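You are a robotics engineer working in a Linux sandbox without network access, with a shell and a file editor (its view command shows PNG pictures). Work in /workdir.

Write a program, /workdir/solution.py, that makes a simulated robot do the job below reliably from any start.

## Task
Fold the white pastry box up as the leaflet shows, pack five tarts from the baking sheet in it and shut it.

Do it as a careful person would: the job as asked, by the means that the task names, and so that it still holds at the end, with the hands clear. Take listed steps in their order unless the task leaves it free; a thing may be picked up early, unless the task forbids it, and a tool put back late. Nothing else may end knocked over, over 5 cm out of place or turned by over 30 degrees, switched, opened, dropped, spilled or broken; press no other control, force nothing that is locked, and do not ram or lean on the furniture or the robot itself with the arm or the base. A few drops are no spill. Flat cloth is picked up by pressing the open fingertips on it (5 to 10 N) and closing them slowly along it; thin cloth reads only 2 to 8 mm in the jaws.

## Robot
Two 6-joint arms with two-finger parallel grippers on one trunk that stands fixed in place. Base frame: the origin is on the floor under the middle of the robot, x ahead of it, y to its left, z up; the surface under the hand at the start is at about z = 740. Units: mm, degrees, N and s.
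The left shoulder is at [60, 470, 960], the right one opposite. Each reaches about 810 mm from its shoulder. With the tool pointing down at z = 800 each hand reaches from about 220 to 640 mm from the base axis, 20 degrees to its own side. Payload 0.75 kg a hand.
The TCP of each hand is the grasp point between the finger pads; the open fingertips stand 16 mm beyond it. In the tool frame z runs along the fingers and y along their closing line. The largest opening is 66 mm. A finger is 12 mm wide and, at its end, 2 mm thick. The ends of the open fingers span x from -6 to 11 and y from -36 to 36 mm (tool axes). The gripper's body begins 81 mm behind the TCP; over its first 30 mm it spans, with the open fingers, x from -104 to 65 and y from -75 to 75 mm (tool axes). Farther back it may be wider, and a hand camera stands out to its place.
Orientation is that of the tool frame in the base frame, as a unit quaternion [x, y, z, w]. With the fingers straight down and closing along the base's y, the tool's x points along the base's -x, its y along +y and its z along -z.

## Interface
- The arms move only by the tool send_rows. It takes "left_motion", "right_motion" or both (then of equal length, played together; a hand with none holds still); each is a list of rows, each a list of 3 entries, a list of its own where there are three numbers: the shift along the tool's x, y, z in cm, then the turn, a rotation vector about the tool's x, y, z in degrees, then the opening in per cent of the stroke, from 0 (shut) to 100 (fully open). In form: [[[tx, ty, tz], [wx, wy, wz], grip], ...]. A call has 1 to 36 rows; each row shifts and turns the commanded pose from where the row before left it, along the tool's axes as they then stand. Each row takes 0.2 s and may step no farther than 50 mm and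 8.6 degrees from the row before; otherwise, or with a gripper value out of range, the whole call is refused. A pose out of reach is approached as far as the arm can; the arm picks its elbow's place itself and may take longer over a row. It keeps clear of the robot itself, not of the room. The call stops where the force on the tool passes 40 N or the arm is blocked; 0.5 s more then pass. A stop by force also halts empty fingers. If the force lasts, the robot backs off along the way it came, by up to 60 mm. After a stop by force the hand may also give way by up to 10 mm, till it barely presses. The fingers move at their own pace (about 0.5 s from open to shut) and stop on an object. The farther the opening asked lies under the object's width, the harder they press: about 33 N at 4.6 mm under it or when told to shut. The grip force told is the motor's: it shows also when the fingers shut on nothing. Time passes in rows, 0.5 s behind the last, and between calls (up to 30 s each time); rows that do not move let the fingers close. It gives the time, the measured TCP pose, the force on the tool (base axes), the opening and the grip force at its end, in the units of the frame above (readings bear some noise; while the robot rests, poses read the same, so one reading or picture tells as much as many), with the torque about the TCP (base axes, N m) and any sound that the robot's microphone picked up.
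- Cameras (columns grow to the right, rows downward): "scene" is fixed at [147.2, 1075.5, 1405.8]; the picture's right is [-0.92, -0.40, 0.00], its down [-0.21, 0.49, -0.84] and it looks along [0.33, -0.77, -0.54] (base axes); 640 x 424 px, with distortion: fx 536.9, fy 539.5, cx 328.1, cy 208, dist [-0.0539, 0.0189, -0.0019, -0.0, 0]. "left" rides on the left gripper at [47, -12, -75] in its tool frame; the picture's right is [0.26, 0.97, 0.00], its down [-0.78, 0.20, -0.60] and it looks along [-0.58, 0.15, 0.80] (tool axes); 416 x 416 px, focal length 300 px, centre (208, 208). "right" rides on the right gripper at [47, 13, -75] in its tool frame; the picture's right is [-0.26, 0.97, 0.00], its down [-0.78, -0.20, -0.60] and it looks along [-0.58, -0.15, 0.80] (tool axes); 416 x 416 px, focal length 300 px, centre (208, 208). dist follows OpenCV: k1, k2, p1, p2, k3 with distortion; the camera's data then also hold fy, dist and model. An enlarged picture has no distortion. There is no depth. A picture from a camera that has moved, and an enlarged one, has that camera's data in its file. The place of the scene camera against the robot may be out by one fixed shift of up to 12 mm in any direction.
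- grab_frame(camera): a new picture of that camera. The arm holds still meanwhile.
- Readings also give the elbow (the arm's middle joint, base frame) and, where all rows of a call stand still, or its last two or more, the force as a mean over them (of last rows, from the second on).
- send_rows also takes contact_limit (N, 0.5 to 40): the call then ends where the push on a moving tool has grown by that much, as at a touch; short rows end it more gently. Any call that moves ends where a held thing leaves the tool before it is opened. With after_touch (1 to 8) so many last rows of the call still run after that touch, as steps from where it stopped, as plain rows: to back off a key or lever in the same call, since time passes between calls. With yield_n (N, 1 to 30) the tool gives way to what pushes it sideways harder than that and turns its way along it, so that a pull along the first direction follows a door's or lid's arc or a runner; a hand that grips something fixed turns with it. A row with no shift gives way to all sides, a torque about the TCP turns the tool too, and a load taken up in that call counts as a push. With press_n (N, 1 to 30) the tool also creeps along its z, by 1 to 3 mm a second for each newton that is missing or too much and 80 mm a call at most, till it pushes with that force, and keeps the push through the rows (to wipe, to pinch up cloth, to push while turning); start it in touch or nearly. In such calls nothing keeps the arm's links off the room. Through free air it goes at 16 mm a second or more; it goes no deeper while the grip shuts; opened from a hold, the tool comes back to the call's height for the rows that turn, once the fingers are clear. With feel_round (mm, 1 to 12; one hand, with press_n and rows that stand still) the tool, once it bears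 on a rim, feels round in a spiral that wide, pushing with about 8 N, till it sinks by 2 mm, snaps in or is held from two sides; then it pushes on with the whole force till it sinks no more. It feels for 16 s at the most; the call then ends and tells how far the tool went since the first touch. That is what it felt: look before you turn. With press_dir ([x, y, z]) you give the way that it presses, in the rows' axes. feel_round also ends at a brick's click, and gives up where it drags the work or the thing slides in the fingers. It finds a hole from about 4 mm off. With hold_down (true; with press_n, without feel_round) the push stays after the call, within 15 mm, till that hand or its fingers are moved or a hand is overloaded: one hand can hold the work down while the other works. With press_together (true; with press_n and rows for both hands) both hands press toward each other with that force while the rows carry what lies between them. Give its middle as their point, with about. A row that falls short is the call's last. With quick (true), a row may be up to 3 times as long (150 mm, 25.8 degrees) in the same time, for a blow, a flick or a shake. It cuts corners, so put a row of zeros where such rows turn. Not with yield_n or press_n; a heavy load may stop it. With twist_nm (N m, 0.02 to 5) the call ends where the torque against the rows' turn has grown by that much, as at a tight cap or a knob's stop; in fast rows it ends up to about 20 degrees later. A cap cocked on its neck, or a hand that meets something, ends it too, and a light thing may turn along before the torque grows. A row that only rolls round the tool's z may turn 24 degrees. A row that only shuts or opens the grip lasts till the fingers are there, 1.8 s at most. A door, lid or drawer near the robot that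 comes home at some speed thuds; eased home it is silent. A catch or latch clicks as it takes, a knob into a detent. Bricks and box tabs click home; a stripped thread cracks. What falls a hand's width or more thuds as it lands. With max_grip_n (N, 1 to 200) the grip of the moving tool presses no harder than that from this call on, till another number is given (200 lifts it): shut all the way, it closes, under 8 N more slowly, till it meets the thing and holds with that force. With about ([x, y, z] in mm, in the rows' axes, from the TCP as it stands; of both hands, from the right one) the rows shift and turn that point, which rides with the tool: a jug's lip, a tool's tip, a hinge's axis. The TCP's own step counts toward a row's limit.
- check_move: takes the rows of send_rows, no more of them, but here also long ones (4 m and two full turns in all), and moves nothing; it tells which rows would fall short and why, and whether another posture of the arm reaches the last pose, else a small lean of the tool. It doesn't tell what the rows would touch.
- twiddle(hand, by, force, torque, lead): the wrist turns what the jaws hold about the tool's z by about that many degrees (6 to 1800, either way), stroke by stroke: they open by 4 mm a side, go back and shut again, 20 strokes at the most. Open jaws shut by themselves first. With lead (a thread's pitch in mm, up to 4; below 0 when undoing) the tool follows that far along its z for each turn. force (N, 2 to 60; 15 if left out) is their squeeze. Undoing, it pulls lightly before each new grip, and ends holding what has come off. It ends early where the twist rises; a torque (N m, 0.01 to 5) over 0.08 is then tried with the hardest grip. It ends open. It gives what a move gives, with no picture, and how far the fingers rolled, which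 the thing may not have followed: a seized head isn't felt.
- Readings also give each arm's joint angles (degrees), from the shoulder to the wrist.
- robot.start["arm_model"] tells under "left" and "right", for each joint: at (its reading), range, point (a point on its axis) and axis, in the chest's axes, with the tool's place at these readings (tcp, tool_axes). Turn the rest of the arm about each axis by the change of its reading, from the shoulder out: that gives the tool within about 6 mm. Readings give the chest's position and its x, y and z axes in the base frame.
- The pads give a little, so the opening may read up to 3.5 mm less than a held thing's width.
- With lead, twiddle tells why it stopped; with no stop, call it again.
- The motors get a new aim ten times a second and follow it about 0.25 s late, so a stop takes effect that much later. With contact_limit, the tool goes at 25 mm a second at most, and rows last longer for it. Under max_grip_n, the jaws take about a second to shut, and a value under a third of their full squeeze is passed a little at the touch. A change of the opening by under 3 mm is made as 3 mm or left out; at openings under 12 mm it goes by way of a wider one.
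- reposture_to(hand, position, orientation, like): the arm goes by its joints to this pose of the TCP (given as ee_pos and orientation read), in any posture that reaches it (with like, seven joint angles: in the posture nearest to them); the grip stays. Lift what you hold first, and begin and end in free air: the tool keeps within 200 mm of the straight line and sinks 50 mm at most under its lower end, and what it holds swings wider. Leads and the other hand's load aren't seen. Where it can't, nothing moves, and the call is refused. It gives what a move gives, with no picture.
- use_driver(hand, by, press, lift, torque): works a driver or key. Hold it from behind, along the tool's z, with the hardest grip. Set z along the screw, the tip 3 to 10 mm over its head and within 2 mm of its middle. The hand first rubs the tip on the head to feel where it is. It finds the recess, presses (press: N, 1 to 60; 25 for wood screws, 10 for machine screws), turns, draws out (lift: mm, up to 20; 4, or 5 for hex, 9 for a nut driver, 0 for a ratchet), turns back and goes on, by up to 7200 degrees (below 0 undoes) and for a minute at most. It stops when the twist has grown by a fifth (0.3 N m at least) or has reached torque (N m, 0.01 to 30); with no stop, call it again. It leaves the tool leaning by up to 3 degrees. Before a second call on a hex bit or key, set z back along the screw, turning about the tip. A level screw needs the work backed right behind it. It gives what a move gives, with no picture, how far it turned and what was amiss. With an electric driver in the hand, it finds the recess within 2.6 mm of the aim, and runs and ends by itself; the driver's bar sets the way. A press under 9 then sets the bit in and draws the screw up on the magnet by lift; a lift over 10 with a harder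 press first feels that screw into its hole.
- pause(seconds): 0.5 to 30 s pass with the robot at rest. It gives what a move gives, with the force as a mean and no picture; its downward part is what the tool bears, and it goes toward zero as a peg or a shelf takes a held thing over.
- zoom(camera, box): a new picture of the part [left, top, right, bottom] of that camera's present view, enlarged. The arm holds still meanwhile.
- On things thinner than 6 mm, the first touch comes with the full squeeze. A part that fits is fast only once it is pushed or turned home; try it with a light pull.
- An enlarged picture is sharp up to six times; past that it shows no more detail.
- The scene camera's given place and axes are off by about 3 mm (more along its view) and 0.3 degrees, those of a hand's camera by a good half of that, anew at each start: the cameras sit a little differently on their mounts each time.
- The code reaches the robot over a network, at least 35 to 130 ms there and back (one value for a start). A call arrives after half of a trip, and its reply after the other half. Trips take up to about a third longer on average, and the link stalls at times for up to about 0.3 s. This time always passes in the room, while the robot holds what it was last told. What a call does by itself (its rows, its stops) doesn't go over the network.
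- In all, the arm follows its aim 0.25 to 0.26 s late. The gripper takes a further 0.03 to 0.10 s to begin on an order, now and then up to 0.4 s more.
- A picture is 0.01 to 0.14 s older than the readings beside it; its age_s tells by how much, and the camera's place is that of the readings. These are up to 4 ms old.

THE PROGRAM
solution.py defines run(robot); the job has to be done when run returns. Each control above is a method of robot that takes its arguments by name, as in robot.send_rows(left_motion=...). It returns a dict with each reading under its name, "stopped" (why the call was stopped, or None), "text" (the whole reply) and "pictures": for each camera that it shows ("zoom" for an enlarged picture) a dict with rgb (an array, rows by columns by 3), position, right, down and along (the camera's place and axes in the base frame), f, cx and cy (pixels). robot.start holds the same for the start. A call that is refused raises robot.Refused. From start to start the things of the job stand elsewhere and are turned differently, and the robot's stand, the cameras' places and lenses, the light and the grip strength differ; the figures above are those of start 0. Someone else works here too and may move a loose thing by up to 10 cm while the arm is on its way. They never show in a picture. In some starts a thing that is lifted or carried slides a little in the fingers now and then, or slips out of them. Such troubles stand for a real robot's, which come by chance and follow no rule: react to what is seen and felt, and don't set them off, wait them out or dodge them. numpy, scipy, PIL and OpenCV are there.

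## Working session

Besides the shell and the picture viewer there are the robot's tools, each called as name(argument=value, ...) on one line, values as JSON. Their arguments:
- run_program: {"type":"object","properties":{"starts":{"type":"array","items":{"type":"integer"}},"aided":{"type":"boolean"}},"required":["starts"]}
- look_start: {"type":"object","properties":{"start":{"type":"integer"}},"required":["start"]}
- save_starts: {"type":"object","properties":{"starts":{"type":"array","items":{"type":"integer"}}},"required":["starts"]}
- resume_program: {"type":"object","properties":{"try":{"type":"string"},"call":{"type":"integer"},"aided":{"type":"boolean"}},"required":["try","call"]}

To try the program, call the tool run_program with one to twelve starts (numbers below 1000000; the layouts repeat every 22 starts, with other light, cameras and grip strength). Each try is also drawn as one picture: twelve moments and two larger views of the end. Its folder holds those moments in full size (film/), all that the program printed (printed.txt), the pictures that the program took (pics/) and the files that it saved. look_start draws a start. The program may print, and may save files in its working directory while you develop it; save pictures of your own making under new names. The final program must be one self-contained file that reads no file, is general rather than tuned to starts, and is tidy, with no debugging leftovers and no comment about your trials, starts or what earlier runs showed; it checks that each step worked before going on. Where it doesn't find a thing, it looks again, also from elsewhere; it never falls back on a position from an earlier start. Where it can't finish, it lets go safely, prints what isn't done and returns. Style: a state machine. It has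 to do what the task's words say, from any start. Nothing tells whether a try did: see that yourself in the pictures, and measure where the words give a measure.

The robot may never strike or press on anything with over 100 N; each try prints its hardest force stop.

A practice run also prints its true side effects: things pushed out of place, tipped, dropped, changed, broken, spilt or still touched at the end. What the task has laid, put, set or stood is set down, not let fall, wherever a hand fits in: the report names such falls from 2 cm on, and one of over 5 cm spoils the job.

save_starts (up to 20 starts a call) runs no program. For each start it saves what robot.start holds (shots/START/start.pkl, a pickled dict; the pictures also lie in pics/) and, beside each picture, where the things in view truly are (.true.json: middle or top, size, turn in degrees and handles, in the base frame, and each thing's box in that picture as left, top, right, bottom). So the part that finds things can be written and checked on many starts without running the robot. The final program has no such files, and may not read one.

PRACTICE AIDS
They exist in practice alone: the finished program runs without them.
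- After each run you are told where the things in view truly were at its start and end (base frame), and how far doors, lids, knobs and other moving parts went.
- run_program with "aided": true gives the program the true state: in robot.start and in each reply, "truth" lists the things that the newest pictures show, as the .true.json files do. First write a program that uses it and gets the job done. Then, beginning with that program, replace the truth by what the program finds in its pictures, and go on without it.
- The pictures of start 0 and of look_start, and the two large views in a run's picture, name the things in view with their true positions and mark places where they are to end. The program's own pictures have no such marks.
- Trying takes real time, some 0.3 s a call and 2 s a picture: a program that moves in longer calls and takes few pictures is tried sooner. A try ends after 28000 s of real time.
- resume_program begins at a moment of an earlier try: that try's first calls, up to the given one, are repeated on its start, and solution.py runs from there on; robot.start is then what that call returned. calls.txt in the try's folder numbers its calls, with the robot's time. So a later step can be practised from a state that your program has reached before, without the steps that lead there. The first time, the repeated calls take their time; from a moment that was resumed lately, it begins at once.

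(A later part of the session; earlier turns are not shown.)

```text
truly, parts that move: white pastry box back wall turns from 90 (shut) to 0 (open) degrees: -0 at the start, -0.7 to 90.6 on the way, 86.9 at the end; white pastry box left back ear turns from 90 (shut) to 0 (open) degrees: 0 at the start, -61.6 to 151.4 on the way, 89.4 at the end; white pastry box left side turns from 90 (shut) to 0 (open) degrees: 0 at the start, 0 to 155.7 on the way, 90.1 at the end; white pastry box lid turns from 90 (shut) to 0 (open) degrees: 0 at the start, -0.1 to 90 on the way, 90 at the end; white pastry box left lid wing turns from 90 (shut) to 0 (open) degrees: 0 at the start, 0 to 92.3 on the way, 91 at the end; white pastry box right back ear turns from 90 (shut) to 0 (open) degrees: 0 at the start, -48.7 to 154.1 on the way, 89.3 at the end; white pastry box front wall turns from 90 (shut) to 0 (open) degrees: -0 at the start, -0 to 90.7 on the way, 89.3 at the end; white pastry box right side turns from 90 (shut) to 0 (open) degrees: 0 at the start, 0 to 151.9 on the way, 89.4 at the end

start 28: the program ran to its end; ended at 1028 s after 577 calls; force stops 1, the hardest at 40 N; side effects: none; picture: runs/071_start28/film.png
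truly, at the start (base frame, mm): white pastry box middle [377.0, 318.0, 741.0], turned -90.0 degrees; tart middle [514.0, -13.0, 753.0], turned -53.0 degrees; white pastry box inside top [378.0, 318.0, 743.0], turned -90.0 degrees; tart middle [489.0, -99.0, 753.0], turned -13.0 degrees; tart middle [455.0, 41.0, 753.0], turned -133.0 degrees; tart middle [430.0, -45.0, 753.0], turned -93.0 degrees; tart middle [572.0, -68.0, 753.0], turned 27.0 degrees; white pastry box right side middle [377.0, 197.0, 741.0], turned to 0.0 degrees (shut 90.0, open 0.0); white pastry box right front ear middle [278.0, 197.0, 741.0], turned to -0.0 degrees (shut 90.0, open 0.0); white pastry box right back ear middle [473.0, 197.0, 741.0], turned to 0.0 degrees (shut 90.0, open 0.0); baking sheet middle [487.0, -43.0, 744.0], turned -133.0 degrees; white pastry box front wall middle [280.0, 318.0, 741.0], turned to -0.0 degrees (shut 90.0, open 0.0); white pastry box back wall middle [474.0, 318.0, 741.0], turned to -0.0 degrees (shut 90.0, open 0.0); white pastry box wall top middle [254.0, 318.0, 741.0], turned to -0.0 degrees (shut 90.0, open 0.0); white pastry box right lid wing middle [568.0, 207.0, 741.0], turned to 0.0 degrees (shut 90.0, open 0.0); white pastry box inner wall middle [229.0, 318.0, 741.0], turned to 0.0 degrees (shut 90.0, open 0.0)
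truly, at the end (base frame, mm): white pastry box middle [375.0, 201.0, 741.0], turned 0.0 degrees; white pastry box lid middle [375.0, 208.0, 788.0], turned to 91.5 degrees (shut 90.0, open 0.0); white pastry box left lid wing middle [281.0, 205.0, 771.0], turned to 89.7 degrees (shut 90.0, open 0.0); white pastry box left side middle [277.0, 201.0, 764.0], turned to 91.3 degrees (shut 90.0, open 0.0); white pastry box back wall middle [376.0, 276.0, 764.0], turned to 87.0 degrees (shut 90.0, open 0.0); white pastry box wall top middle [375.0, 130.0, 787.0], turned to 88.6 degrees (shut 90.0, open 0.0); white pastry box lid flap middle [375.0, 138.0, 772.0], turned to 87.7 degrees (shut 90.0, open 0.0); white pastry box inner wall middle [375.0, 134.0, 765.0], turned to 90.5 degrees (shut 90.0, open 0.0); white pastry box front wall middle [375.0, 126.0, 764.0], turned to 89.3 degrees (shut 90.0, open 0.0); white pastry box right lid wing middle [470.0, 205.0, 771.0], turned to 90.0 degrees (shut 90.0, open 0.0); white pastry box right side middle [475.0, 201.0, 764.0], turned to 89.7 degrees (shut 90.0, open 0.0); baking sheet middle [488.0, -44.0, 744.0], turned -133.0 degrees
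truly, parts that move: white pastry box right side turns from 90 (shut) to 0 (open) degrees: 0 at the start, 0 to 155 on the way, 89.7 at the end; white pastry box right front ear turns from 90 (shut) to 0 (open) degrees: -0 at the start, -59.5 to 152.4 on the way, 89.6 at the end; white pastry box right back ear turns from 90 (shut) to 0 (open) degrees: 0 at the start, -59.4 to 151.2 on the way, 89.4 at the end; white pastry box front wall turns from 90 (shut) to 0 (open) degrees: -0 at the start, -0.1 to 90.6 on the way, 89.3 at the end; white pastry box back wall turns from 90 (shut) to 0 (open) degrees: -0 at the start, -0.9 to 90.6 on the way, 87 at the end; white pastry box wall top turns from 90 (shut) to 0 (open) degrees: -0 at the start, -0 to 98.7 on the way, 88.6 at the end; white pastry box right lid wing turns from 90 (shut) to 0 (open) degrees: 0 at the start, 0 to 91.3 on the way, 90 at the end; white pastry box inner wall turns from 90 (shut) to 0 (open) degrees: 0 at the start, 0 to 106.7 on the way, 90.5 at the end
While pushing the tabs home: a move was stopped: stopped in row 10 (left hand): the force on the tool passed its limit at 40 N (the readings are from after the stop); the commanded pose is now the measured one

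start 30: the program ran to its end; ended at 1023 s after 559 calls; force stops 0; side effects: none; picture: runs/071_start30/film.png
truly, at the start (base frame, mm): white pastry box middle [300.0, 224.0, 741.0], turned -100.0 degrees; tart middle [382.0, -93.0, 753.0], turned -103.0 degrees; white pastry box inside top [302.0, 224.0, 743.0], turned -100.0 degrees; tart middle [519.0, -140.0, 753.0], turned 17.0 degrees; tart middle [470.0, -77.0, 753.0], turned -63.0 degrees; tart middle [422.0, -13.0, 753.0], turned -143.0 degrees; tart middle [431.0, -157.0, 753.0], turned -23.0 degrees; white pastry box back wall middle [396.0, 207.0, 741.0], turned to -0.0 degrees (shut 90.0, open 0.0); white pastry box right back ear middle [373.0, 87.0, 741.0], turned to 0.0 degrees (shut 90.0, open 0.0); white pastry box lid middle [486.0, 190.0, 741.0], turned to -0.0 degrees (shut 90.0, open 0.0); white pastry box right side middle [278.0, 104.0, 741.0], turned to 0.0 degrees (shut 90.0, open 0.0); white pastry box left back ear middle [417.0, 326.0, 741.0], turned to 0.0 degrees (shut 90.0, open 0.0); white pastry box left side middle [322.0, 344.0, 741.0], turned to 0.0 degrees (shut 90.0, open 0.0); white pastry box right lid wing middle [468.0, 80.0, 741.0], turned to 0.0 degrees (shut 90.0, open 0.0); white pastry box front wall middle [205.0, 242.0, 741.0], turned to -0.0 degrees (shut 90.0, open 0.0); white pastry box left lid wing middle [508.0, 299.0, 741.0], turned to 0.0 degrees (shut 90.0, open 0.0)
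truly, at the end (base frame, mm): white pastry box middle [376.0, 150.0, 741.0], turned -2.0 degrees; white pastry box left back ear middle [305.0, 223.0, 764.0], turned to 89.4 degrees (shut 90.0, open 0.0); white pastry box back wall middle [378.0, 226.0, 764.0], turned to 87.1 degrees (shut 90.0, open 0.0); white pastry box lid middle [376.0, 158.0, 787.0], turned to 92.2 degrees (shut 90.0, open 0.0); white pastry box left lid wing middle [282.0, 157.0, 770.0], turned to 90.6 degrees (shut 90.0, open 0.0); white pastry box left side middle [277.0, 153.0, 764.0], turned to 90.1 degrees (shut 90.0, open 0.0); white pastry box wall top middle [374.0, 79.0, 787.0], turned to 88.4 degrees (shut 90.0, open 0.0); white pastry box lid flap middle [375.0, 88.0, 770.0], turned to 87.2 degrees (shut 90.0, open 0.0); white pastry box inner wall middle [374.0, 83.0, 765.0], turned to 90.7 degrees (shut 90.0, open 0.0); white pastry box right lid wing middle [471.0, 152.0, 770.0], turned to 90.3 degrees (shut 90.0, open 0.0); white pastry box front wall middle [374.0, 76.0, 764.0], turned to 89.3 degrees (shut 90.0, open 0.0); white pastry box right side middle [475.0, 148.0, 764.0], turned to 89.7 degrees (shut 90.0, open 0.0); baking sheet middle [435.0, -102.0, 744.0], turned -143.0 degrees
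truly, parts that move: white pastry box back wall turns from 90 (shut) to 0 (open) degrees: -0 at the start, -0.7 to 90.6 on the way, 87.1 at the end; white pastry box right back ear turns from 90 (shut) to 0 (open) degrees: 0 at the start, -60.3 to 149.7 on the way, 89.4 at the end; white pastry box lid turns from 90 (shut) to 0 (open) degrees: -0 at the start, -0.2 to 92.2 on the way, 92.2 at the end; white pastry box right side turns from 90 (shut) to 0 (open) degrees: 0 at the start, 0 to 155.2 on the way, 89.7 at the end; white pastry box left back ear turns from 90 (shut) to 0 (open) degrees: 0 at the start, -72.1 to 145.4 on the way, 89.4 at the end; white pastry box left side turns from 90 (shut) to 0 (open) degrees: 0 at the start, 0 to 158.9 on the way, 90.1 at the end; white pastry box right lid wing turns from 90 (shut) to 0 (open) degrees: 0 at the start, 0 to 91.5 on the way, 90.3 at the end; white pastry box front wall turns from 90 (shut) to 0 (open) degrees: -0 at the start, -0.4 to 90.6 on the way, 89.3 at the end

start 31: the program ran to its end; ended at 1083 s after 616 calls; force stops 0; side effects: none; picture: runs/071_start31/film.png
truly, at the start (base frame, mm): white pastry box middle [252.0, 225.0, 741.0], turned -88.0 degrees; tart middle [415.0, -145.0, 753.0], turned 14.0 degrees; white pastry box inside top [253.0, 225.0, 743.0], turned -88.0 degrees; tart middle [338.0, -123.0, 753.0], turned -66.0 degrees; tart middle [321.0, -35.0, 753.0], turned -106.0 degrees; tart middle [475.0, -80.0, 753.0], turned 54.0 degrees; tart middle [398.0, -58.0, 753.0], turned -26.0 degrees; white pastry box back wall middle [348.0, 228.0, 741.0], turned to -0.0 degrees (shut 90.0, open 0.0); white pastry box lid middle [440.0, 230.0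, 741.0], turned to -0.0 degrees (shut 90.0, open 0.0); white pastry box right back ear middle [351.0, 106.0, 741.0], turned to 0.0 degrees (shut 90.0, open 0.0); baking sheet middle [387.0, -96.0, 744.0], turned -106.0 degrees; white pastry box right lid wing middle [446.0, 119.0, 741.0], turned to 0.0 degrees (shut 90.0, open 0.0); white pastry box right side middle [255.0, 103.0, 741.0], turned to 0.0 degrees (shut 90.0, open 0.0); white pastry box lid flap middle [527.0, 233.0, 741.0], turned to 0.0 degrees (shut 90.0, open 0.0); white pastry box left back ear middle [344.0, 349.0, 741.0], turned to 0.0 degrees (shut 90.0, open 0.0); white pastry box left lid wing middle [439.0, 342.0, 741.0], turned to 0.0 degrees (shut 90.0, open 0.0)
truly, at the end (base frame, mm): white pastry box middle [375.0, 120.0, 741.0], turned -1.0 degrees; white pastry box left back ear middle [303.0, 192.0, 764.0], turned to 89.4 degrees (shut 90.0, open 0.0); white pastry box back wall middle [377.0, 195.0, 764.0], turned to 87.1 degrees (shut 90.0, open 0.0); white pastry box lid middle [375.0, 127.0, 787.0], turned to 92.4 degrees (shut 90.0, open 0.0); white pastry box left lid wing middle [281.0, 126.0, 770.0], turned to 89.6 degrees (shut 90.0, open 0.0); white pastry box left side middle [276.0, 122.0, 764.0], turned to 89.6 degrees (shut 90.0, open 0.0); white pastry box wall top middle [373.0, 49.0, 787.0], turned to 88.2 degrees (shut 90.0, open 0.0); baking sheet middle [385.0, -98.0, 744.0], turned -107.0 degrees; white pastry box left front ear middle [303.0, 50.0, 764.0], turned to 89.6 degrees (shut 90.0, open 0.0); white pastry box lid flap middle [374.0, 57.0, 769.0], turned to 87.0 degrees (shut 90.0, open 0.0); white pastry box right lid wing middle [470.0, 122.0,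 770.0], turned to 90.1 degrees (shut 90.0, open 0.0); white pastry box inner wall middle [373.0, 53.0, 765.0], turned to 90.9 degrees (shut 90.0, open 0.0); white pastry box right side middle [474.0, 117.0, 764.0], turned to 90.0 degrees (shut 90.0, open 0.0); white pastry box front wall middle [373.0, 45.0, 764.0], turned to 89.3 degrees (shut 90.0, open 0.0); leaflet middle [605.0, 562.0, 873.0], turned -108.0 degrees
truly, parts that move: white pastry box back wall turns from 90 (shut) to 0 (open) degrees: -0 at the start, -0.6 to 90.6 on the way, 87.1 at the end; white pastry box lid turns from 90 (shut) to 0 (open) degrees: -0 at the start, -0 to 92.4 on the way, 92.4 at the end; white pastry box right back ear turns from 90 (shut) to 0 (open) degrees: 0 at the start, -66.5 to 151.6 on the way, 89.4 at the end; white pastry box right lid wing turns from 90 (shut) to 0 (open) degrees: 0 at the start, 0 to 92.2 on the way, 90.1 at the end; white pastry box right side turns from 90 (shut) to 0 (open) degrees: 0 at the start, 0 to 157.2 on the way, 90 at the end; white pastry box lid flap turns from 90 (shut) to 0 (open) degrees: 0 at the start, 0 to 104.4 on the way, 87 at the end; white pastry box left back ear turns from 90 (shut) to 0 (open) degrees: 0 at the start, -46.2 to 156.3 on the way, 89.4 at the end; white pastry box left lid wing turns from 90 (shut) to 0 (open) degrees: 0 at the start, 0 to 92.4 on the way, 89.6 at the end

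start 34: the program ran to its end; ended at 1013 s after 571 calls; force stops 0; side effects: none; picture: runs/071_start34/film.png
truly, at the start (base frame, mm): white pastry box middle [340.0, 175.0, 741.0], turned -84.0 degrees; tart middle [380.0, -123.0, 753.0], turned -108.0 degrees; white pastry box inside top [342.0, 176.0, 743.0], turned -84.0 degrees; tart middle [440.0, -69.0, 753.0], turned 172.0 degrees; tart middle [464.0, -156.0, 753.0], turned -148.0 degrees; tart middle [523.0, -102.0, 753.0], turned 132.0 degrees; tart middle [404.0, -209.0, 753.0], turned -68.0 degrees; white pastry box right side middle [352.0, 54.0, 741.0], turned to 0.0 degrees (shut 90.0, open 0.0); white pastry box front wall middle [244.0, 166.0, 741.0], turned to -0.0 degrees (shut 90.0, open 0.0); white pastry box wall top middle [218.0, 163.0, 741.0], turned to -0.0 degrees (shut 90.0, open 0.0); white pastry box back wall middle [437.0, 185.0, 741.0], turned to -0.0 degrees (shut 90.0, open 0.0); white pastry box right front ear middle [253.0, 45.0, 741.0], turned to -0.0 degrees (shut 90.0, open 0.0); white pastry box right back ear middle [448.0, 64.0, 741.0], turned to 0.0 degrees (shut 90.0, open 0.0); white pastry box inner wall middle [193.0, 161.0, 741.0], turned to -0.0 degrees (shut 90.0, open 0.0); baking sheet middle [437.0, -126.0, 744.0], turned 132.0 degrees; white pastry box left side middle [329.0, 296.0, 741.0], turned to 0.0 degrees (shut 90.0, open 0.0)
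truly, at the end (base frame, mm): white pastry box middle [383.0, 120.0, 741.0], turned -2.0 degrees; white pastry box left back ear middle [312.0, 193.0, 764.0], turned to 89.4 degrees (shut 90.0, open 0.0); white pastry box back wall middle [385.0, 196.0, 764.0], turned to 87.1 degrees (shut 90.0, open 0.0); white pastry box lid middle [383.0, 128.0, 787.0], turned to 92.5 degrees (shut 90.0, open 0.0); white pastry box left lid wing middle [289.0, 127.0, 770.0], turned to 91.0 degrees (shut 90.0, open 0.0); white pastry box left side middle [284.0, 123.0, 764.0], turned to 90.3 degrees (shut 90.0, open 0.0); white pastry box wall top middle [381.0, 49.0, 787.0], turned to 89.6 degrees (shut 90.0, open 0.0); baking sheet middle [437.0, -126.0, 744.0], turned 131.0 degrees; white pastry box right lid wing middle [478.0, 122.0, 770.0], turned to 90.7 degrees (shut 90.0, open 0.0); white pastry box lid flap middle [381.0, 58.0, 769.0], turned to 86.9 degrees (shut 90.0, open 0.0); white pastry box inner wall middle [381.0, 53.0, 764.0], turned to 89.5 degrees (shut 90.0, open 0.0); white pastry box right side middle [482.0, 118.0, 764.0], turned to 89.9 degrees (shut 90.0, open 0.0); white pastry box front wall middle [381.0, 46.0, 764.0], turned to 89.3 degrees (shut 90.0, open 0.0)
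truly, parts that move: white pastry box right side turns from 90 (shut) to 0 (open) degrees: 0 at the start, 0 to 157.6 on the way, 89.9 at the end; white pastry box front wall turns from 90 (shut) to 0 (open) degrees: -0 at the start, -0 to 90.6 on the way, 89.3 at the end; white pastry box wall top turns from 90 (shut) to 0 (open) degrees: -0 at the start, -0 to 98.6 on the way, 89.6 at the end; white pastry box back wall turns from 90 (shut) to 0 (open) degrees: -0 at the start, -0.7 to 90.6 on the way, 87.1 at the end; white pastry box right front ear turns from 90 (shut) to 0 (open) degrees: -0 at the start, -67.8 to 150.3 on the way, 89.6 at the end; white pastry box right back ear turns from 90 (shut) to 0 (open) degrees: 0 at the start, -67.8 to 150.7 on the way, 89.4 at the end; white pastry box inner wall turns from 90 (shut) to 0 (open) degrees: -0 at the start, -0 to 109.4 on the way, 89.5 at the end; white pastry box left side turns from 90 (shut) to 0 (open) degrees: 0 at the start, 0 to 156.5 on the way, 90.3 at the end

start 35: the program ran to its end; ended at 222 s after 148 calls; force stops 0; side effects: tart sheet was pushed out of place; picture: runs/071_start35/film.png
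truly, at the start (base frame, mm): white pastry box middle [332.0, 233.0, 741.0], turned -122.0 degrees; tart middle [483.0, -57.0, 753.0], turned -141.0 degrees; white pastry box inside top [334.0, 233.0, 743.0], turned -122.0 degrees; tart middle [584.0, -182.0, 753.0], turned 19.0 degrees; tart middle [496.0, -201.0, 753.0], turned -21.0 degrees; tart middle [533.0, -120.0, 753.0], turned -61.0 degrees; tart middle [446.0, -139.0, 753.0], turned -101.0 degrees; white pastry box back wall middle [414.0, 182.0, 741.0], turned to -0.0 degrees (shut 90.0, open 0.0); white pastry box right back ear middle [349.0, 79.0, 741.0], turned to 0.0 degrees (shut 90.0, open 0.0); white pastry box lid middle [492.0, 133.0, 741.0], turned to 0.0 degrees (shut 90.0, open 0.0); white pastry box right side middle [267.0, 130.0, 741.0], turned to 0.0 degrees (shut 90.0, open 0.0); white pastry box right lid wing middle [435.0, 37.0, 741.0], turned to 0.0 degrees (shut 90.0, open 0.0); white pastry box left back ear middle [478.0, 285.0, 741.0], turned to 0.0 degrees (shut 90.0, open 0.0); baking sheet middle [502.0, -145.0, 744.0], turned -141.0 degrees; white pastry box left side middle [397.0, 336.0, 741.0], turned to 0.0 degrees (shut 90.0, open 0.0); white pastry box left lid wing middle [553.0, 226.0, 741.0], turned to 0.0 degrees (shut 90.0, open 0.0)
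truly, at the end (base frame, mm): white pastry box middle [384.0, 28.0, 742.0], turned -100.0 degrees; tart middle [392.0, -261.0, 753.0], turned -91.0 degrees; white pastry box inside top [386.0, 28.0, 743.0], turned -100.0 degrees; tart middle [552.0, -266.0, 753.0], turned 69.0 degrees; tart middle [510.0, -343.0, 753.0], turned 29.0 degrees; tart middle [472.0, -263.0, 753.0], turned -12.0 degrees; tart middle [431.0, -342.0, 753.0], turned -51.0 degrees; white pastry box left front ear middle [308.0, 165.0, 742.0], turned to 0.3 degrees (shut 90.0, open 0.0); white pastry box left side middle [406.0, 148.0, 742.0], turned to 0.3 degrees (shut 90.0, open 0.0); baking sheet middle [471.0, -302.0, 744.0], turned -91.0 degrees; white pastry box right side middle [363.0, -92.0, 742.0], turned to 0.3 degrees (shut 90.0, open 0.0); white pastry box right front ear middle [265.0, -74.0, 742.0], turned to 0.0 degrees (shut 90.0, open 0.0); white pastry box wall top middle [264.0, 49.0, 742.0], turned to -0.0 degrees (shut 90.0, open 0.0); white pastry box inner wall middle [239.0, 54.0, 742.0], turned to -0.0 degrees (shut 90.0, open 0.0); white pastry box front wall middle [289.0, 45.0, 742.0], turned to 0.0 degrees (shut 90.0, open 0.0); white pastry box right back ear middle [458.0, -108.0, 742.0], turned to 0.3 degrees (shut 90.0, open 0.0)
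truly, parts that move: white pastry box back wall turns from 90 (shut) to 0 (open) degrees: -0 at the start, -0 to 0.1 on the way, -0 at the end; white pastry box right back ear turns from 90 (shut) to 0 (open) degrees: 0 at the start, 0 to 0.3 on the way, 0.3 at the end; white pastry box lid turns from 90 (shut) to 0 (open) degrees: 0 at the start, -0.1 to 0 on the way, 0 at the end; white pastry box right side turns from 90 (shut) to 0 (open) degrees: 0 at the start, 0 to 0.4 on the way, 0.3 at the end; white pastry box right lid wing turns from 90 (shut) to 0 (open) degrees: 0 at the start, 0 to 0.3 on the way, 0.3 at the end; white pastry box left back ear turns from 90 (shut) to 0 (open) degrees: 0 at the start, 0 to 0.3 on the way, 0.3 at the end; white pastry box left side turns from 90 (shut) to 0 (open) degrees: 0 at the start, 0 to 0.3 on the way, 0.3 at the end; white pastry box left lid wing turns from 90 (shut) to 0 (open) degrees: 0 at the start, 0 to 0.2 on the way, 0.2 at the end
Not done: sliding the blank between the hands; raising the sides; turning in the ears; raising the front wall; rolling the inner wall into its slots; folding the lid's wings; raising the back wall; folding the lid's flap; packing five tarts; shutting the lid; pushing the box off the baking sheet's place; putting the baking sheet back

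start 38: the program ran to its end; ended at 1175 s after 669 calls; force stops 0; side effects: none; picture: runs/071_start38/film.png
truly, at the start (base frame, mm): white pastry box middle [348.0, 258.0, 741.0], turned -104.0 degrees; tart middle [525.0, -43.0, 753.0], turned 125.0 degrees; white pastry box inside top [350.0, 257.0, 743.0], turned -104.0 degrees; tart middle [394.0, -135.0, 753.0], turned -75.0 degrees; tart middle [446.0, -1.0, 753.0], turned 165.0 degrees; tart middle [381.0, -47.0, 753.0], turned -115.0 degrees; tart middle [460.0, -89.0, 753.0], turned -155.0 degrees; white pastry box back wall middle [442.0, 234.0, 741.0], turned to -0.0 degrees (shut 90.0, open 0.0); white pastry box right back ear middle [412.0, 117.0, 741.0], turned to 0.0 degrees (shut 90.0, open 0.0); white pastry box right side middle [319.0, 140.0, 741.0], turned to 0.0 degrees (shut 90.0, open 0.0); white pastry box lid middle [531.0, 212.0, 741.0], turned to 0.0 degrees (shut 90.0, open 0.0); white pastry box front wall middle [254.0, 281.0, 741.0], turned to -0.0 degrees (shut 90.0, open 0.0); white pastry box left back ear middle [471.0, 352.0, 741.0], turned to 0.0 degrees (shut 90.0, open 0.0); white pastry box left side middle [378.0, 376.0, 741.0], turned to 0.0 degrees (shut 90.0, open 0.0); white pastry box right lid wing middle [507.0, 103.0, 741.0], turned to 0.0 degrees (shut 90.0, open 0.0); white pastry box wall top middle [229.0, 287.0, 741.0], turned to -0.0 degrees (shut 90.0, open 0.0)
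truly, at the end (base frame, mm): white pastry box middle [379.0, 185.0, 741.0], turned -1.0 degrees; white pastry box left back ear middle [306.0, 258.0, 764.0], turned to 89.3 degrees (shut 90.0, open 0.0); white pastry box lid middle [379.0, 193.0, 791.0], turned to 89.4 degrees (shut 90.0, open 0.0); white pastry box left lid wing middle [284.0, 191.0, 774.0], turned to 89.3 degrees (shut 90.0, open 0.0); white pastry box back wall middle [380.0, 261.0, 764.0], turned to 86.8 degrees (shut 90.0, open 0.0); white pastry box left side middle [280.0, 187.0, 764.0], turned to 89.5 degrees (shut 90.0, open 0.0); white pastry box wall top middle [378.0, 114.0, 787.0], turned to 88.3 degrees (shut 90.0, open 0.0); white pastry box lid flap middle [378.0, 123.0, 777.0], turned to 89.1 degrees (shut 90.0, open 0.0); white pastry box inner wall middle [378.0, 118.0, 765.0], turned to 90.8 degrees (shut 90.0, open 0.0); white pastry box front wall middle [377.0, 111.0, 764.0], turned to 89.3 degrees (shut 90.0, open 0.0); white pastry box right lid wing middle [473.0, 187.0, 774.0], turned to 89.8 degrees (shut 90.0, open 0.0); white pastry box right side middle [478.0, 184.0, 764.0], turned to 89.3 degrees (shut 90.0, open 0.0); baking sheet middle [437.0, -55.0, 744.0], turned 125.0 degrees
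truly, parts that move: white pastry box back wall turns from 90 (shut) to 0 (open) degrees: -0 at the start, -0.7 to 90.6 on the way, 86.8 at the end; white pastry box right back ear turns from 90 (shut) to 0 (open) degrees: 0 at the start, -48.7 to 153.2 on the way, 89.3 at the end; white pastry box right side turns from 90 (shut) to 0 (open) degrees: 0 at the start, 0 to 151.9 on the way, 89.3 at the end; white pastry box lid turns from 90 (shut) to 0 (open) degrees: 0 at the start, -0.1 to 89.4 on the way, 89.4 at the end; white pastry box front wall turns from 90 (shut) to 0 (open) degrees: -0 at the start, -0 to 90.6 on the way, 89.3 at the end; white pastry box left back ear turns from 90 (shut) to 0 (open) degrees: 0 at the start, -42.1 to 156.1 on the way, 89.3 at the end; white pastry box left side turns from 90 (shut) to 0 (open) degrees: 0 at the start, 0 to 150.2 on the way, 89.5 at the end; white pastry box right lid wing turns from 90 (shut) to 0 (open) degrees: 0 at the start, 0 to 91.1 on the way, 89.8 at the end

start 39: the program ran to its end; ended at 987 s after 542 calls; force stops 0; side effects: none; picture: runs/071_start39/film.png
truly, at the start (base frame, mm): white pastry box middle [312.0, 84.0, 741.0], turned -87.0 degrees; tart middle [490.0, -304.0, 753.0], turned -9.0 degrees; white pastry box inside top [314.0, 84.0, 743.0], turned -87.0 degrees; tart middle [403.0, -281.0, 753.0], turned -49.0 degrees; tart middle [474.0, -225.0, 753.0], turned -89.0 degrees; tart middle [458.0, -147.0, 753.0], turned -169.0 degrees; tart middle [388.0, -202.0, 753.0], turned -129.0 degrees; baking sheet middle [435.0, -233.0, 744.0], turned -169.0 degrees; white pastry box back wall middle [409.0, 88.0, 741.0], turned to -0.0 degrees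 (shut 90.0, open 0.0); white pastry box right side middle [318.0, -38.0, 741.0], turned to 0.0 degrees (shut 90.0, open 0.0); white pastry box right back ear middle [414.0, -33.0, 741.0], turned to 0.0 degrees (shut 90.0, open 0.0); white pastry box front wall middle [216.0, 79.0, 741.0], turned to -0.0 degrees (shut 90.0, open 0.0); white pastry box left side middle [306.0, 205.0, 741.0], turned to 0.0 degrees (shut 90.0, open 0.0); white pastry box lid middle [500.0, 93.0, 741.0], turned to 0.0 degrees (shut 90.0, open 0.0); white pastry box left back ear middle [402.0, 210.0, 741.0], turned to 0.0 degrees (shut 90.0, open 0.0); white pastry box right front ear middle [219.0, -43.0, 741.0], turned to -0.0 degrees (shut 90.0, open 0.0)
truly, at the end (base frame, mm): white pastry box middle [374.0, 5.0, 741.0], turned -1.0 degrees; baking sheet middle [436.0, -236.0, 744.0], turned -168.0 degrees; white pastry box back wall middle [375.0, 80.0, 764.0], turned to 86.9 degrees (shut 90.0, open 0.0); white pastry box wall top middle [374.0, -66.0, 787.0], turned to 88.6 degrees (shut 90.0, open 0.0); white pastry box left front ear middle [303.0, -65.0, 764.0], turned to 89.6 degrees (shut 90.0, open 0.0); white pastry box front wall middle [374.0, -70.0, 764.0], turned to 89.3 degrees (shut 90.0, open 0.0); white pastry box lid flap middle [374.0, -58.0, 775.0], turned to 88.5 degrees (shut 90.0, open 0.0); white pastry box inner wall middle [374.0, -62.0, 765.0], turned to 90.5 degrees (shut 90.0, open 0.0); white pastry box lid middle [375.0, 12.0, 790.0], turned to 90.4 degrees (shut 90.0, open 0.0); white pastry box left lid wing middle [280.0, 10.0, 773.0], turned to 90.3 degrees (shut 90.0, open 0.0); white pastry box left side middle [275.0, 6.0, 764.0], turned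 to 89.9 degrees (shut 90.0, open 0.0); white pastry box right lid wing middle [469.0, 7.0, 773.0], turned to 89.7 degrees (shut 90.0, open 0.0); white pastry box right side middle [474.0, 4.0, 764.0], turned to 89.7 degrees (shut 90.0, open 0.0); leaflet middle [648.0, 520.0, 873.0], turned -93.0 degrees
truly, parts that move: white pastry box back wall turns from 90 (shut) to 0 (open) degrees: -0 at the start, -0.7 to 90.6 on the way, 86.9 at the end; white pastry box right side turns from 90 (shut) to 0 (open) degrees: 0 at the start, 0 to 152.6 on the way, 89.7 at the end; white pastry box right back ear turns from 90 (shut) to 0 (open) degrees: 0 at the start, -51.1 to 153 on the way, 89.3 at the end; white pastry box front wall turns from 90 (shut) to 0 (open) degrees: -0 at the start, -0 to 90.6 on the way, 89.3 at the end; white pastry box left side turns from 90 (shut) to 0 (open) degrees: 0 at the start, 0 to 154.8 on the way, 89.9 at the end; white pastry box lid turns from 90 (shut) to 0 (open) degrees: 0 at the start, 0 to 90.4 on the way, 90.4 at the end; white pastry box left back ear turns from 90 (shut) to 0 (open) degrees: 0 at the start, -58.4 to 151.1 on the way, 89.4 at the end; white pastry box right front ear turns from 90 (shut) to 0 (open) degrees: -0 at the start, -51.1 to 150.9 on the way, 89.6 at the end

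start 42: the program ran to its end; ended at 1019 s after 573 calls; force stops 0; side effects: tart sheet was pushed out of place; picture: runs/071_start42/film.png
truly, at the start (base frame, mm): white pastry box middle [307.0, 217.0, 741.0], turned -78.0 degrees; tart middle [464.0, -95.0, 753.0], turned 129.0 degrees; white pastry box inside top [309.0, 217.0, 743.0], turned -78.0 degrees; tart middle [339.0, -195.0, 753.0], turned -71.0 degrees; tart middle [320.0, -107.0, 753.0], turned -111.0 degrees; tart middle [401.0, -145.0, 753.0], turned -151.0 degrees; tart middle [383.0, -57.0, 753.0], turned 169.0 degrees; white pastry box back wall middle [402.0, 237.0, 741.0], turned to -0.0 degrees (shut 90.0, open 0.0); white pastry box right back ear middle [427.0, 119.0, 741.0], turned to 0.0 degrees (shut 90.0, open 0.0); white pastry box right side middle [333.0, 98.0, 741.0], turned to 0.0 degrees (shut 90.0, open 0.0); white pastry box lid middle [491.0, 257.0, 741.0], turned to -0.0 degrees (shut 90.0, open 0.0); white pastry box front wall middle [212.0, 196.0, 741.0], turned to -0.0 degrees (shut 90.0, open 0.0); white pastry box left back ear middle [375.0, 356.0, 741.0], turned to 0.0 degrees (shut 90.0, open 0.0); baking sheet middle [376.0, -114.0, 744.0], turned 129.0 degrees; white pastry box right lid wing middle [518.0, 149.0, 741.0], turned to 0.0 degrees (shut 90.0, open 0.0); white pastry box left side middle [281.0, 336.0, 741.0], turned to 0.0 degrees (shut 90.0, open 0.0)
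truly, at the end (base frame, mm): white pastry box middle [268.0, -2.0, 742.0], turned -92.0 degrees; tart middle [547.0, -330.0, 753.0], turned 92.0 degrees; white pastry box inside top [270.0, -2.0, 743.0], turned -92.0 degrees; tart middle [389.0, -335.0, 753.0], turned -109.0 degrees; tart middle [426.0, -254.0, 753.0], turned -148.0 degrees; tart middle [468.0, -333.0, 753.0], turned 172.0 degrees; tart middle [505.0, -252.0, 753.0], turned 132.0 degrees; white pastry box left side middle [271.0, 97.0, 764.0], turned to 89.9 degrees (shut 90.0, open 0.0); white pastry box right side middle [265.0, -101.0, 764.0], turned to 89.8 degrees (shut 90.0, open 0.0); white pastry box right back ear middle [337.0, -77.0, 764.0], turned to 89.2 degrees (shut 90.0, open 0.0); baking sheet middle [468.0, -293.0, 744.0], turned 92.0 degrees; white pastry box left back ear middle [342.0, 70.0, 764.0], turned to 87.1 degrees (shut 90.0, open 0.0); white pastry box right lid wing middle [456.0, -119.0, 742.0], turned to 0.3 degrees (shut 90.0, open 0.0); white pastry box left lid wing middle [462.0, 87.0, 759.0], turned to 91.0 degrees (shut 90.0, open 0.0); white pastry box wall top middle [197.0, 0.0, 787.0], turned to 89.6 degrees (shut 90.0, open 0.0); white pastry box inner wall middle [201.0, 0.0, 764.0], turned to 89.5 degrees (shut 90.0, open 0.0)
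truly, parts that move: white pastry box back wall turns from 90 (shut) to 0 (open) degrees: -0 at the start, -0.7 to 0.2 on the way, -0 at the end; white pastry box right back ear turns from 90 (shut) to 0 (open) degrees: 0 at the start, -55.6 to 154.1 on the way, 89.2 at the end; white pastry box right side turns from 90 (shut) to 0 (open) degrees: 0 at the start, 0 to 153.9 on the way, 89.8 at the end; white pastry box lid turns from 90 (shut) to 0 (open) degrees: -0 at the start, -0.1 to 0.1 on the way, 0 at the end; white pastry box front wall turns from 90 (shut) to 0 (open) degrees: -0 at the start, -0 to 90.6 on the way, 89.3 at the end; white pastry box left back ear turns from 90 (shut) to 0 (open) degrees: 0 at the start, -67.2 to 150.6 on the way, 87.1 at the end; white pastry box right lid wing turns from 90 (shut) to 0 (open) degrees: 0 at the start, 0 to 0.3 on the way, 0.3 at the end; white pastry box left side turns from 90 (shut) to 0 (open) degrees: 0 at the start, 0 to 157.4 on the way, 89.9 at the end
Not done: folding the lid's wings; raising the back wall; folding the lid's flap; packing five tarts; shutting the lid; pushing the box off the baking sheet's place; putting the baking sheet back

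start 43: the program ran to its end; ended at 1031 s after 582 calls; force stops 1, the hardest at 40 N; side effects: none; picture: runs/071_start43/film.png
truly, at the start (base frame, mm): white pastry box middle [370.0, 240.0, 741.0], turned -101.0 degrees; tart middle [420.0, -86.0, 753.0], turned -102.0 degrees; white pastry box inside top [372.0, 239.0, 743.0], turned -101.0 degrees; tart middle [448.0, -1.0, 753.0], turned -142.0 degrees; tart middle [527.0, 11.0, 753.0], turned 138.0 degrees; tart middle [499.0, -74.0, 753.0], turned 178.0 degrees; tart middle [578.0, -63.0, 753.0], turned 98.0 degrees; white pastry box front wall middle [275.0, 259.0, 741.0], turned to -0.0 degrees (shut 90.0, open 0.0); white pastry box wall top middle [250.0, 264.0, 741.0], turned to -0.0 degrees (shut 90.0, open 0.0); white pastry box right side middle [346.0, 120.0, 741.0], turned to 0.0 degrees (shut 90.0, open 0.0); white pastry box back wall middle [465.0, 220.0, 741.0], turned to -0.0 degrees (shut 90.0, open 0.0); white pastry box inner wall middle [225.0, 269.0, 741.0], turned to 0.0 degrees (shut 90.0, open 0.0); white pastry box left side middle [395.0, 359.0, 741.0], turned to 0.0 degrees (shut 90.0, open 0.0); white pastry box right front ear middle [249.0, 140.0, 741.0], turned to -0.0 degrees (shut 90.0, open 0.0); white pastry box left front ear middle [297.0, 379.0, 741.0], turned to -0.0 degrees (shut 90.0, open 0.0); white pastry box right back ear middle [440.0, 102.0, 741.0], turned to 0.0 degrees (shut 90.0, open 0.0)
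truly, at the end (base frame, mm): white pastry box middle [375.0, 171.0, 741.0], turned -1.0 degrees; white pastry box left back ear middle [303.0, 244.0, 764.0], turned to 89.4 degrees (shut 90.0, open 0.0); white pastry box lid middle [375.0, 178.0, 787.0], turned to 92.1 degrees (shut 90.0, open 0.0); white pastry box left lid wing middle [280.0, 177.0, 770.0], turned to 89.5 degrees (shut 90.0, open 0.0); white pastry box back wall middle [377.0, 246.0, 764.0], turned to 87.1 degrees (shut 90.0, open 0.0); white pastry box left side middle [276.0, 173.0, 764.0], turned to 89.7 degrees (shut 90.0, open 0.0); white pastry box wall top middle [373.0, 100.0, 787.0], turned to 88.4 degrees (shut 90.0, open 0.0); white pastry box lid flap middle [374.0, 108.0, 770.0], turned to 87.2 degrees (shut 90.0, open 0.0); white pastry box inner wall middle [373.0, 104.0, 765.0], turned to 90.7 degrees (shut 90.0, open 0.0); white pastry box front wall middle [373.0, 97.0, 764.0], turned to 89.3 degrees (shut 90.0, open 0.0); white pastry box right lid wing middle [469.0, 173.0, 770.0], turned to 90.4 degrees (shut 90.0, open 0.0); white pastry box right side middle [474.0, 169.0, 764.0], turned to 89.2 degrees (shut 90.0, open 0.0); baking sheet middle [502.0, -35.0, 744.0], turned 98.0 degrees
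truly, parts that move: white pastry box front wall turns from 90 (shut) to 0 (open) degrees: -0 at the start, -0 to 90.6 on the way, 89.3 at the end; white pastry box wall top turns from 90 (shut) to 0 (open) degrees: -0 at the start, -0 to 98.3 on the way, 88.4 at the end; white pastry box right side turns from 90 (shut) to 0 (open) degrees: 0 at the start, 0 to 153.6 on the way, 89.2 at the end; white pastry box back wall turns from 90 (shut) to 0 (open) degrees: -0 at the start, -0.7 to 90.6 on the way, 87.1 at the end; white pastry box inner wall turns from 90 (shut) to 0 (open) degrees: 0 at the start, 0 to 108.4 on the way, 90.7 at the end; white pastry box left side turns from 90 (shut) to 0 (open) degrees: 0 at the start, 0 to 155.8 on the way, 89.7 at the end; white pastry box right front ear turns from 90 (shut) to 0 (open) degrees: -0 at the start, -55 to 153.3 on the way, 89.6 at the end; white pastry box left front ear turns from 90 (shut) to 0 (open) degrees: -0 at the start, -62.1 to 153.3 on the way, 89.6 at the end
While pushing the tabs home: a move was stopped: stopped in row 10 (left hand): the force on the tool passed its limit at 40 N (the readings are from after the stop); the commanded pose is now the measured one
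```

```bash
cd /workdir; cp solution.py dev/solution_071.py; cp -r src src_071
ls runs/071_start35 runs/071_start35/pics | head -70; cat runs/071_start35/calls.txt | awk '{print $1,$2,$4}' | tr '\n' ';' | cut -c1-3500
```

```text
runs/071_start35:
calls.txt
film
film.png
pics
printed.txt
solution.py

runs/071_start35/pics:
000_left.json
000_left.png
000_right.json
000_right.png
000_scene.json
000_scene.png
003_scene.json
003_scene.png
005_left.json
005_left.png
007_left.json
007_left.png
010_left.json
010_left.png
012_left.json
012_left.png
015_left.json
015_left.png
017_left.json
017_left.png
021_right.json
021_right.png
023_right.json
023_right.png
026_right.json
026_right.png
028_right.json
028_right.png
032_right.json
032_right.png
034_right.json
034_right.png
036_right.json
036_right.png
046_right.json
046_right.png
061_left.json
061_left.png
062_right.json
062_right.png
063_zoom.json
063_zoom.png
077_left.json
077_left.png
078_right.json
078_right.png
079_zoom.json
079_zoom.png
093_left.json
093_left.png
094_right.json
094_right.png
095_zoom.json
095_zoom.png
109_left.json
109_left.png
110_right.json
110_right.png
111_zoom.json
111_zoom.png
124_left.json
1 1.2 reposture_to;2 2.8 reposture_to;3 2.8 grab_frame;4 5.0 send_rows;5 5.1 grab_frame;6 7.5 send_rows;7 7.5 grab_frame;8 11.2 send_rows;9 11.2 grab_frame;10 13.3 send_rows;11 13.3 grab_frame;12 18.0 send_rows;13 18.1 grab_frame;14 20.4 send_rows;15 20.4 grab_frame;16 22.6 send_rows;17 25.0 send_rows;18 25.0 grab_frame;19 27.5 send_rows;20 27.6 grab_frame;21 30.8 send_rows;22 30.8 grab_frame;23 32.9 send_rows;24 32.9 grab_frame;25 35.7 send_rows;26 37.3 send_rows;27 37.3 grab_frame;28 38.5 send_rows;29 38.6 grab_frame;30 41.9 send_rows;31 41.9 grab_frame;32 43.2 send_rows;33 44.8 send_rows;34 46.0 send_rows;35 50.7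 send_rows;36 51.7 send_rows;37 52.8 send_rows;38 54.4 send_rows;39 54.4 grab_frame;40 56.1 send_rows;41 57.7 send_rows;42 58.9 send_rows;43 60.6 send_rows;44 65.8 send_rows;45 66.7 send_rows;46 67.7 send_rows;47 68.6 send_rows;48 70.4 send_rows;49 72.5 send_rows;50 75.4 send_rows;51 75.5 grab_frame;52 75.5 grab_frame;53 75.6 zoom;54 79.7 send_rows;55 80.9 send_rows;56 82.6 send_rows;57 86.2 send_rows;58 87.2 send_rows;59 88.1 send_rows;60 89.1 send_rows;61 90.8 send_rows;62 93.2 send_rows;63 96.7 send_rows;64 96.7 grab_frame;65 96.8 grab_frame;66 96.9 zoom;67 101.0 send_rows;68 102.1 send_rows;69 103.9 send_rows;70 106.8 send_rows;71 108.0 send_rows;72 108.9 send_rows;73 109.9 send_rows;74 111.8 send_rows;75 114.1 send_rows;76 117.5 send_rows;77 117.5 grab_frame;78 117.6 grab_frame;79 117.7 zoom;80 121.8 send_rows;81 123.0 send_rows;82 124.7 send_rows;83 127.3 send_rows;84 128.4 send_rows;85 129.6 send_rows;86 130.3 send_rows;87 132.1 send_rows;88 134.4 send_rows;89 137.8 send_rows;90 137.9 grab_frame;91 137.9 grab_frame;92 138.0 zoom;93 141.9 send_rows;94 143.0 send_rows;95 144.8 send_rows;96 147.2 send_rows;97 148.0 send_rows;98 148.8 send_rows;99 149.5 send_rows;100 151.1 send_rows;101 153.4 send_rows;102 156.8 send_rows;103 156.9 grab_frame;104 156.9 grab_frame;105 157.0 zoom;106 160.9 send_rows;107 162.1 send_rows;108 163.9 send_rows;109 166.1 send_rows;110 166.9 send_rows;111 167.7 send_rows;112 168.4 send_rows;113 170.0 send_rows;114 172.3 send_rows;115 175.7 send_rows;116 175.8 grab_frame;117 175.8 grab_frame;118 175.9 zoom;119 179.8 send_rows;120 181.1 send_rows;121 182.9 send_rows;122 185.2 send_rows;123 185.9 send_rows;124 186.7 send_rows;125 187.4 send_rows;126 189.1 send_rows;127 191.4 send_rows;128 194.8 send_rows;129 194.9 grab_frame;130 194.9 grab_frame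;131 195.0 zoom;132 198.9 send_rows;133 200.0 send_rows;134 201.8 send_rows;135 203.7 send_rows;136 204.7 send_rows;137 205.6 send_rows;138 206.6 send_rows;139 208.3 send_rows;140 210.7 send_rows;141 214.1 send_rows;142 214.2 grab_frame;143 214.2 grab_frame;144 214.3 zoom;145 215.8 send_rows;146 217.5 send_rows;147 219.1 send_rows;148 221.8 send_rows;
```

View /workdir/runs/071_start35/film.png

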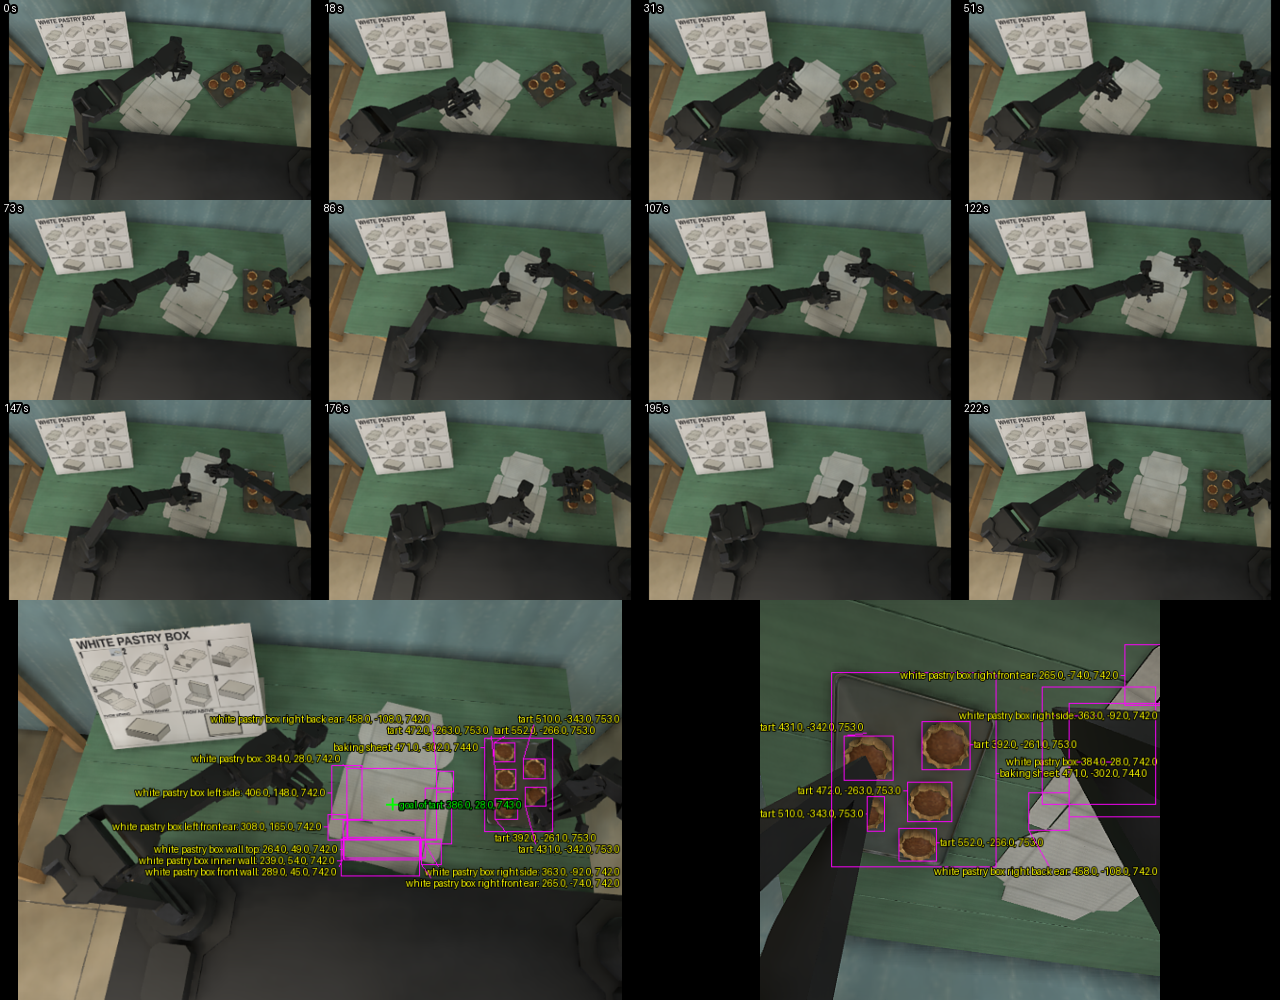

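```bash
cd /workdir && ls runs/071_start42/pics | grep png | tr '\n' ' '; echo; awk '{printf "%s:%s%s ", $1,$2,substr($4,1,1)}' runs/071_start42/calls.txt | tr ' ' '\n' | sed -n 285,400p | tr '\n' ' '; echo; cat runs/071_start42/pics/063_zoom.json | head -c 900; cat dev/pk.py
```

```text
000_left.png 000_right.png 000_scene.png 003_scene.png 005_left.png 007_left.png 010_left.png 012_left.png 015_left.png 017_left.png 021_right.png 023_right.png 026_right.png 028_right.png 032_right.png 034_right.png 036_right.png 047_right.png 062_left.png 063_right.png 064_zoom.png 078_left.png 079_right.png 080_zoom.png 094_left.png 095_right.png 096_zoom.png 117_left.png 118_right.png 119_zoom.png 140_left.png 141_right.png 142_zoom.png 158_left.png 159_right.png 160_zoom.png 179_left.png 180_right.png 181_zoom.png 200_left.png 201_right.png 202_zoom.png 221_left.png 222_right.png 223_zoom.png 236_left.png 237_right.png 238_zoom.png 262_left.png 263_right.png 264_zoom.png 298_left.png 299_right.png 300_zoom.png 323_left.png 324_right.png 325_zoom.png 342_left.png 343_right.png 344_zoom.png 360_left.png 361_right.png 362_zoom.png 364_left.png 365_right.png 366_zoom.png 382_left.png 383_right.png 384_zoom.png 386_left.png 387_right.png 388_zoom.png 402_left.png 403_right.png 404_zoom.png 406_left.png 407_right.png 408_zoom.png 424_left.png 425_right.png 426_zoom.png 428_left.png 429_right.png 430_zoom.png 444_left.png 445_right.png 446_zoom.png 448_left.png 449_right.png 450_zoom.png 466_left.png 467_right.png 468_zoom.png 470_left.png 471_right.png 472_zoom.png 487_left.png 488_right.png 489_zoom.png 492_left.png 493_right.png 494_zoom.png 508_left.png 509_right.png 510_zoom.png 512_left.png 513_right.png 514_zoom.png 531_left.png 532_right.png 533_zoom.png 535_left.png 536_right.png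 537_zoom.png 555_left.png 556_right.png 557_zoom.png 559_left.png 560_right.png 561_zoom.png 575_left.png 576_right.png 577_zoom.png 579_left.png 580_right.png 581_zoom.png 597_left.png 598_right.png 599_zoom.png 601_left.png 602_right.png 603_zoom.png 618_left.png 619_right.png 620_zoom.png 622_left.png 623_right.png 624_zoom.png 
285:529.8s 286:530.6s 287:531.3s 288:533.5s 289:535.6s 290:536.7s 291:537.5s 292:538.2s 293:539.8s 294:544.1s 295:548.6s 296:552.0s 297:555.4s 298:555.4g 299:555.5g 300:555.5z 301:558.6s 302:561.9s 303:563.1s 304:563.9s 305:566.0s 306:568.4s 307:569.5s 308:570.3s 309:571.4s 310:579.2s 311:580.2s 312:582.3s 313:585.8s 314:589.2s 315:589.2g 316:589.3g 317:589.4z 318:593.0s 319:593.1g 320:593.2g 321:593.2z 322:597.0s 323:599.0s 324:600.1s 325:600.9s 326:601.6s 327:602.4s 328:604.5s 329:606.6s 330:607.8s 331:609.3s 332:613.5s 333:617.6s 334:621.0s 335:624.5s 336:624.5g 337:624.6g 338:624.6z 339:628.3s 340:628.3g 341:628.4g 342:628.4z 343:632.1s 344:634.1s 345:635.2s 346:636.0s 347:638.1s 348:640.2s 349:641.4s 350:642.9s 351:647.1s 352:651.2s 353:654.6s 354:658.1s 355:658.2g 356:658.3g 357:658.3z 358:661.9s 359:662.0g 360:662.0g 361:662.1z 362:665.8s 363:667.7s 364:668.9s 365:669.6s 366:671.8s 367:673.7s 368:674.9s 369:675.6s 370:676.4s 371:678.0s 372:682.1s 373:686.3s 374:689.7s 375:693.0s 376:693.1g 377:693.1g 378:693.2z 379:696.7s 380:696.8g 381:696.9g 382:696.9z 383:700.6s 384:702.8s 385:704.0s 386:704.7s 387:706.9s 388:708.8s 389:710.0s 390:711.5s 391:715.7s 392:719.9s 393:723.4s 394:726.8s 395:726.8g 396:726.9g 397:726.9z 398:730.8s 399:730.8g 400:730.9g 
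# pk.py run : every side/wing poke: tip in the crease frame after going down, after the push; holder's slip; result
import sys,pickle,glob,re,numpy as np
exec(''.join(open(f).read() for f in sorted(glob.glob('src/[a-f]_*')))); np.set_printoptions(precision=1,suppress=True,linewidth=200)
def tele(d):
    f=open(d+'/tele.pkl','rb'); T={}
    while True:
        try: t=pickle.load(f)
        except EOFError: return T
        T.setdefault(t['n'],{})[t['h']]=t
def belief(d,n):
    ms=sorted(glob.glob(d+'/mark_[0-9]*'),key=lambda f:int(f.split('_')[-1][:-4])); m=pickle.load(open([f for f in ms if int(f.split('_')[-1][:-4])<=n][-1],'rb'))
    B=Belief.__new__(Belief); B.x=m['x']; B.P=m['P']; B.arms={}
    for h in HANDS: B.arms[h]=Kinematics.__new__(Kinematics); B.arms[h].__dict__=m['kin'][h]
    return B
if __name__=='__main__':
  out=[]
  for d in sorted(glob.glob(f'runs/{sys.argv[1]}*')):
    T=tele(d); ns=sorted(T); res=[l for l in open(d+'/log.txt') if ' poked ' in l and 'front=' not in l and 'top=' not in l and 'g24' not in l]; k=0
    for i,n in enumerate(ns):
        for h in HANDS:
            t=T[n][h]
            if abs(t['w'][1])>13 and t['w'][2]>1 and abs(t['w'][0])<5:
                B=belief(d,n); wing=B.angle('inner')>80; name=('wing' if wing else 'side')+h[0].upper(); L=36.7 if wing else 45
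                Fi=inv(crease_frame(B.box_pose(),name,185 if wing else -10)); tip=lambda m:apply(Fi@B.tool_pose(h,T[m][h]['q']),(2,SIGN[h]*33,16))[1:]-(L,0)
                hold=lambda m:apply(Fi@B.tool_pose(OTHER[h],T[m][OTHER[h]]['q']),TIP)[1:]
                r=re.search(name+r'=(\d+)',res[k]) if k<len(res) else None; k+=not t['stopped']
                out.append((name,d[14:],n,tip(ns[i-1]),T[ns[i-1]][h]['F'][2].round(),tip(n),hold(n)-hold(ns[i-1]),'STOP' if t['stopped'] else r and r[1]))
  for o in sorted(out,key=lambda o:o[0]): print(*o)cat: runs/071_start42/pics/063_zoom.json: No such file or directory
```

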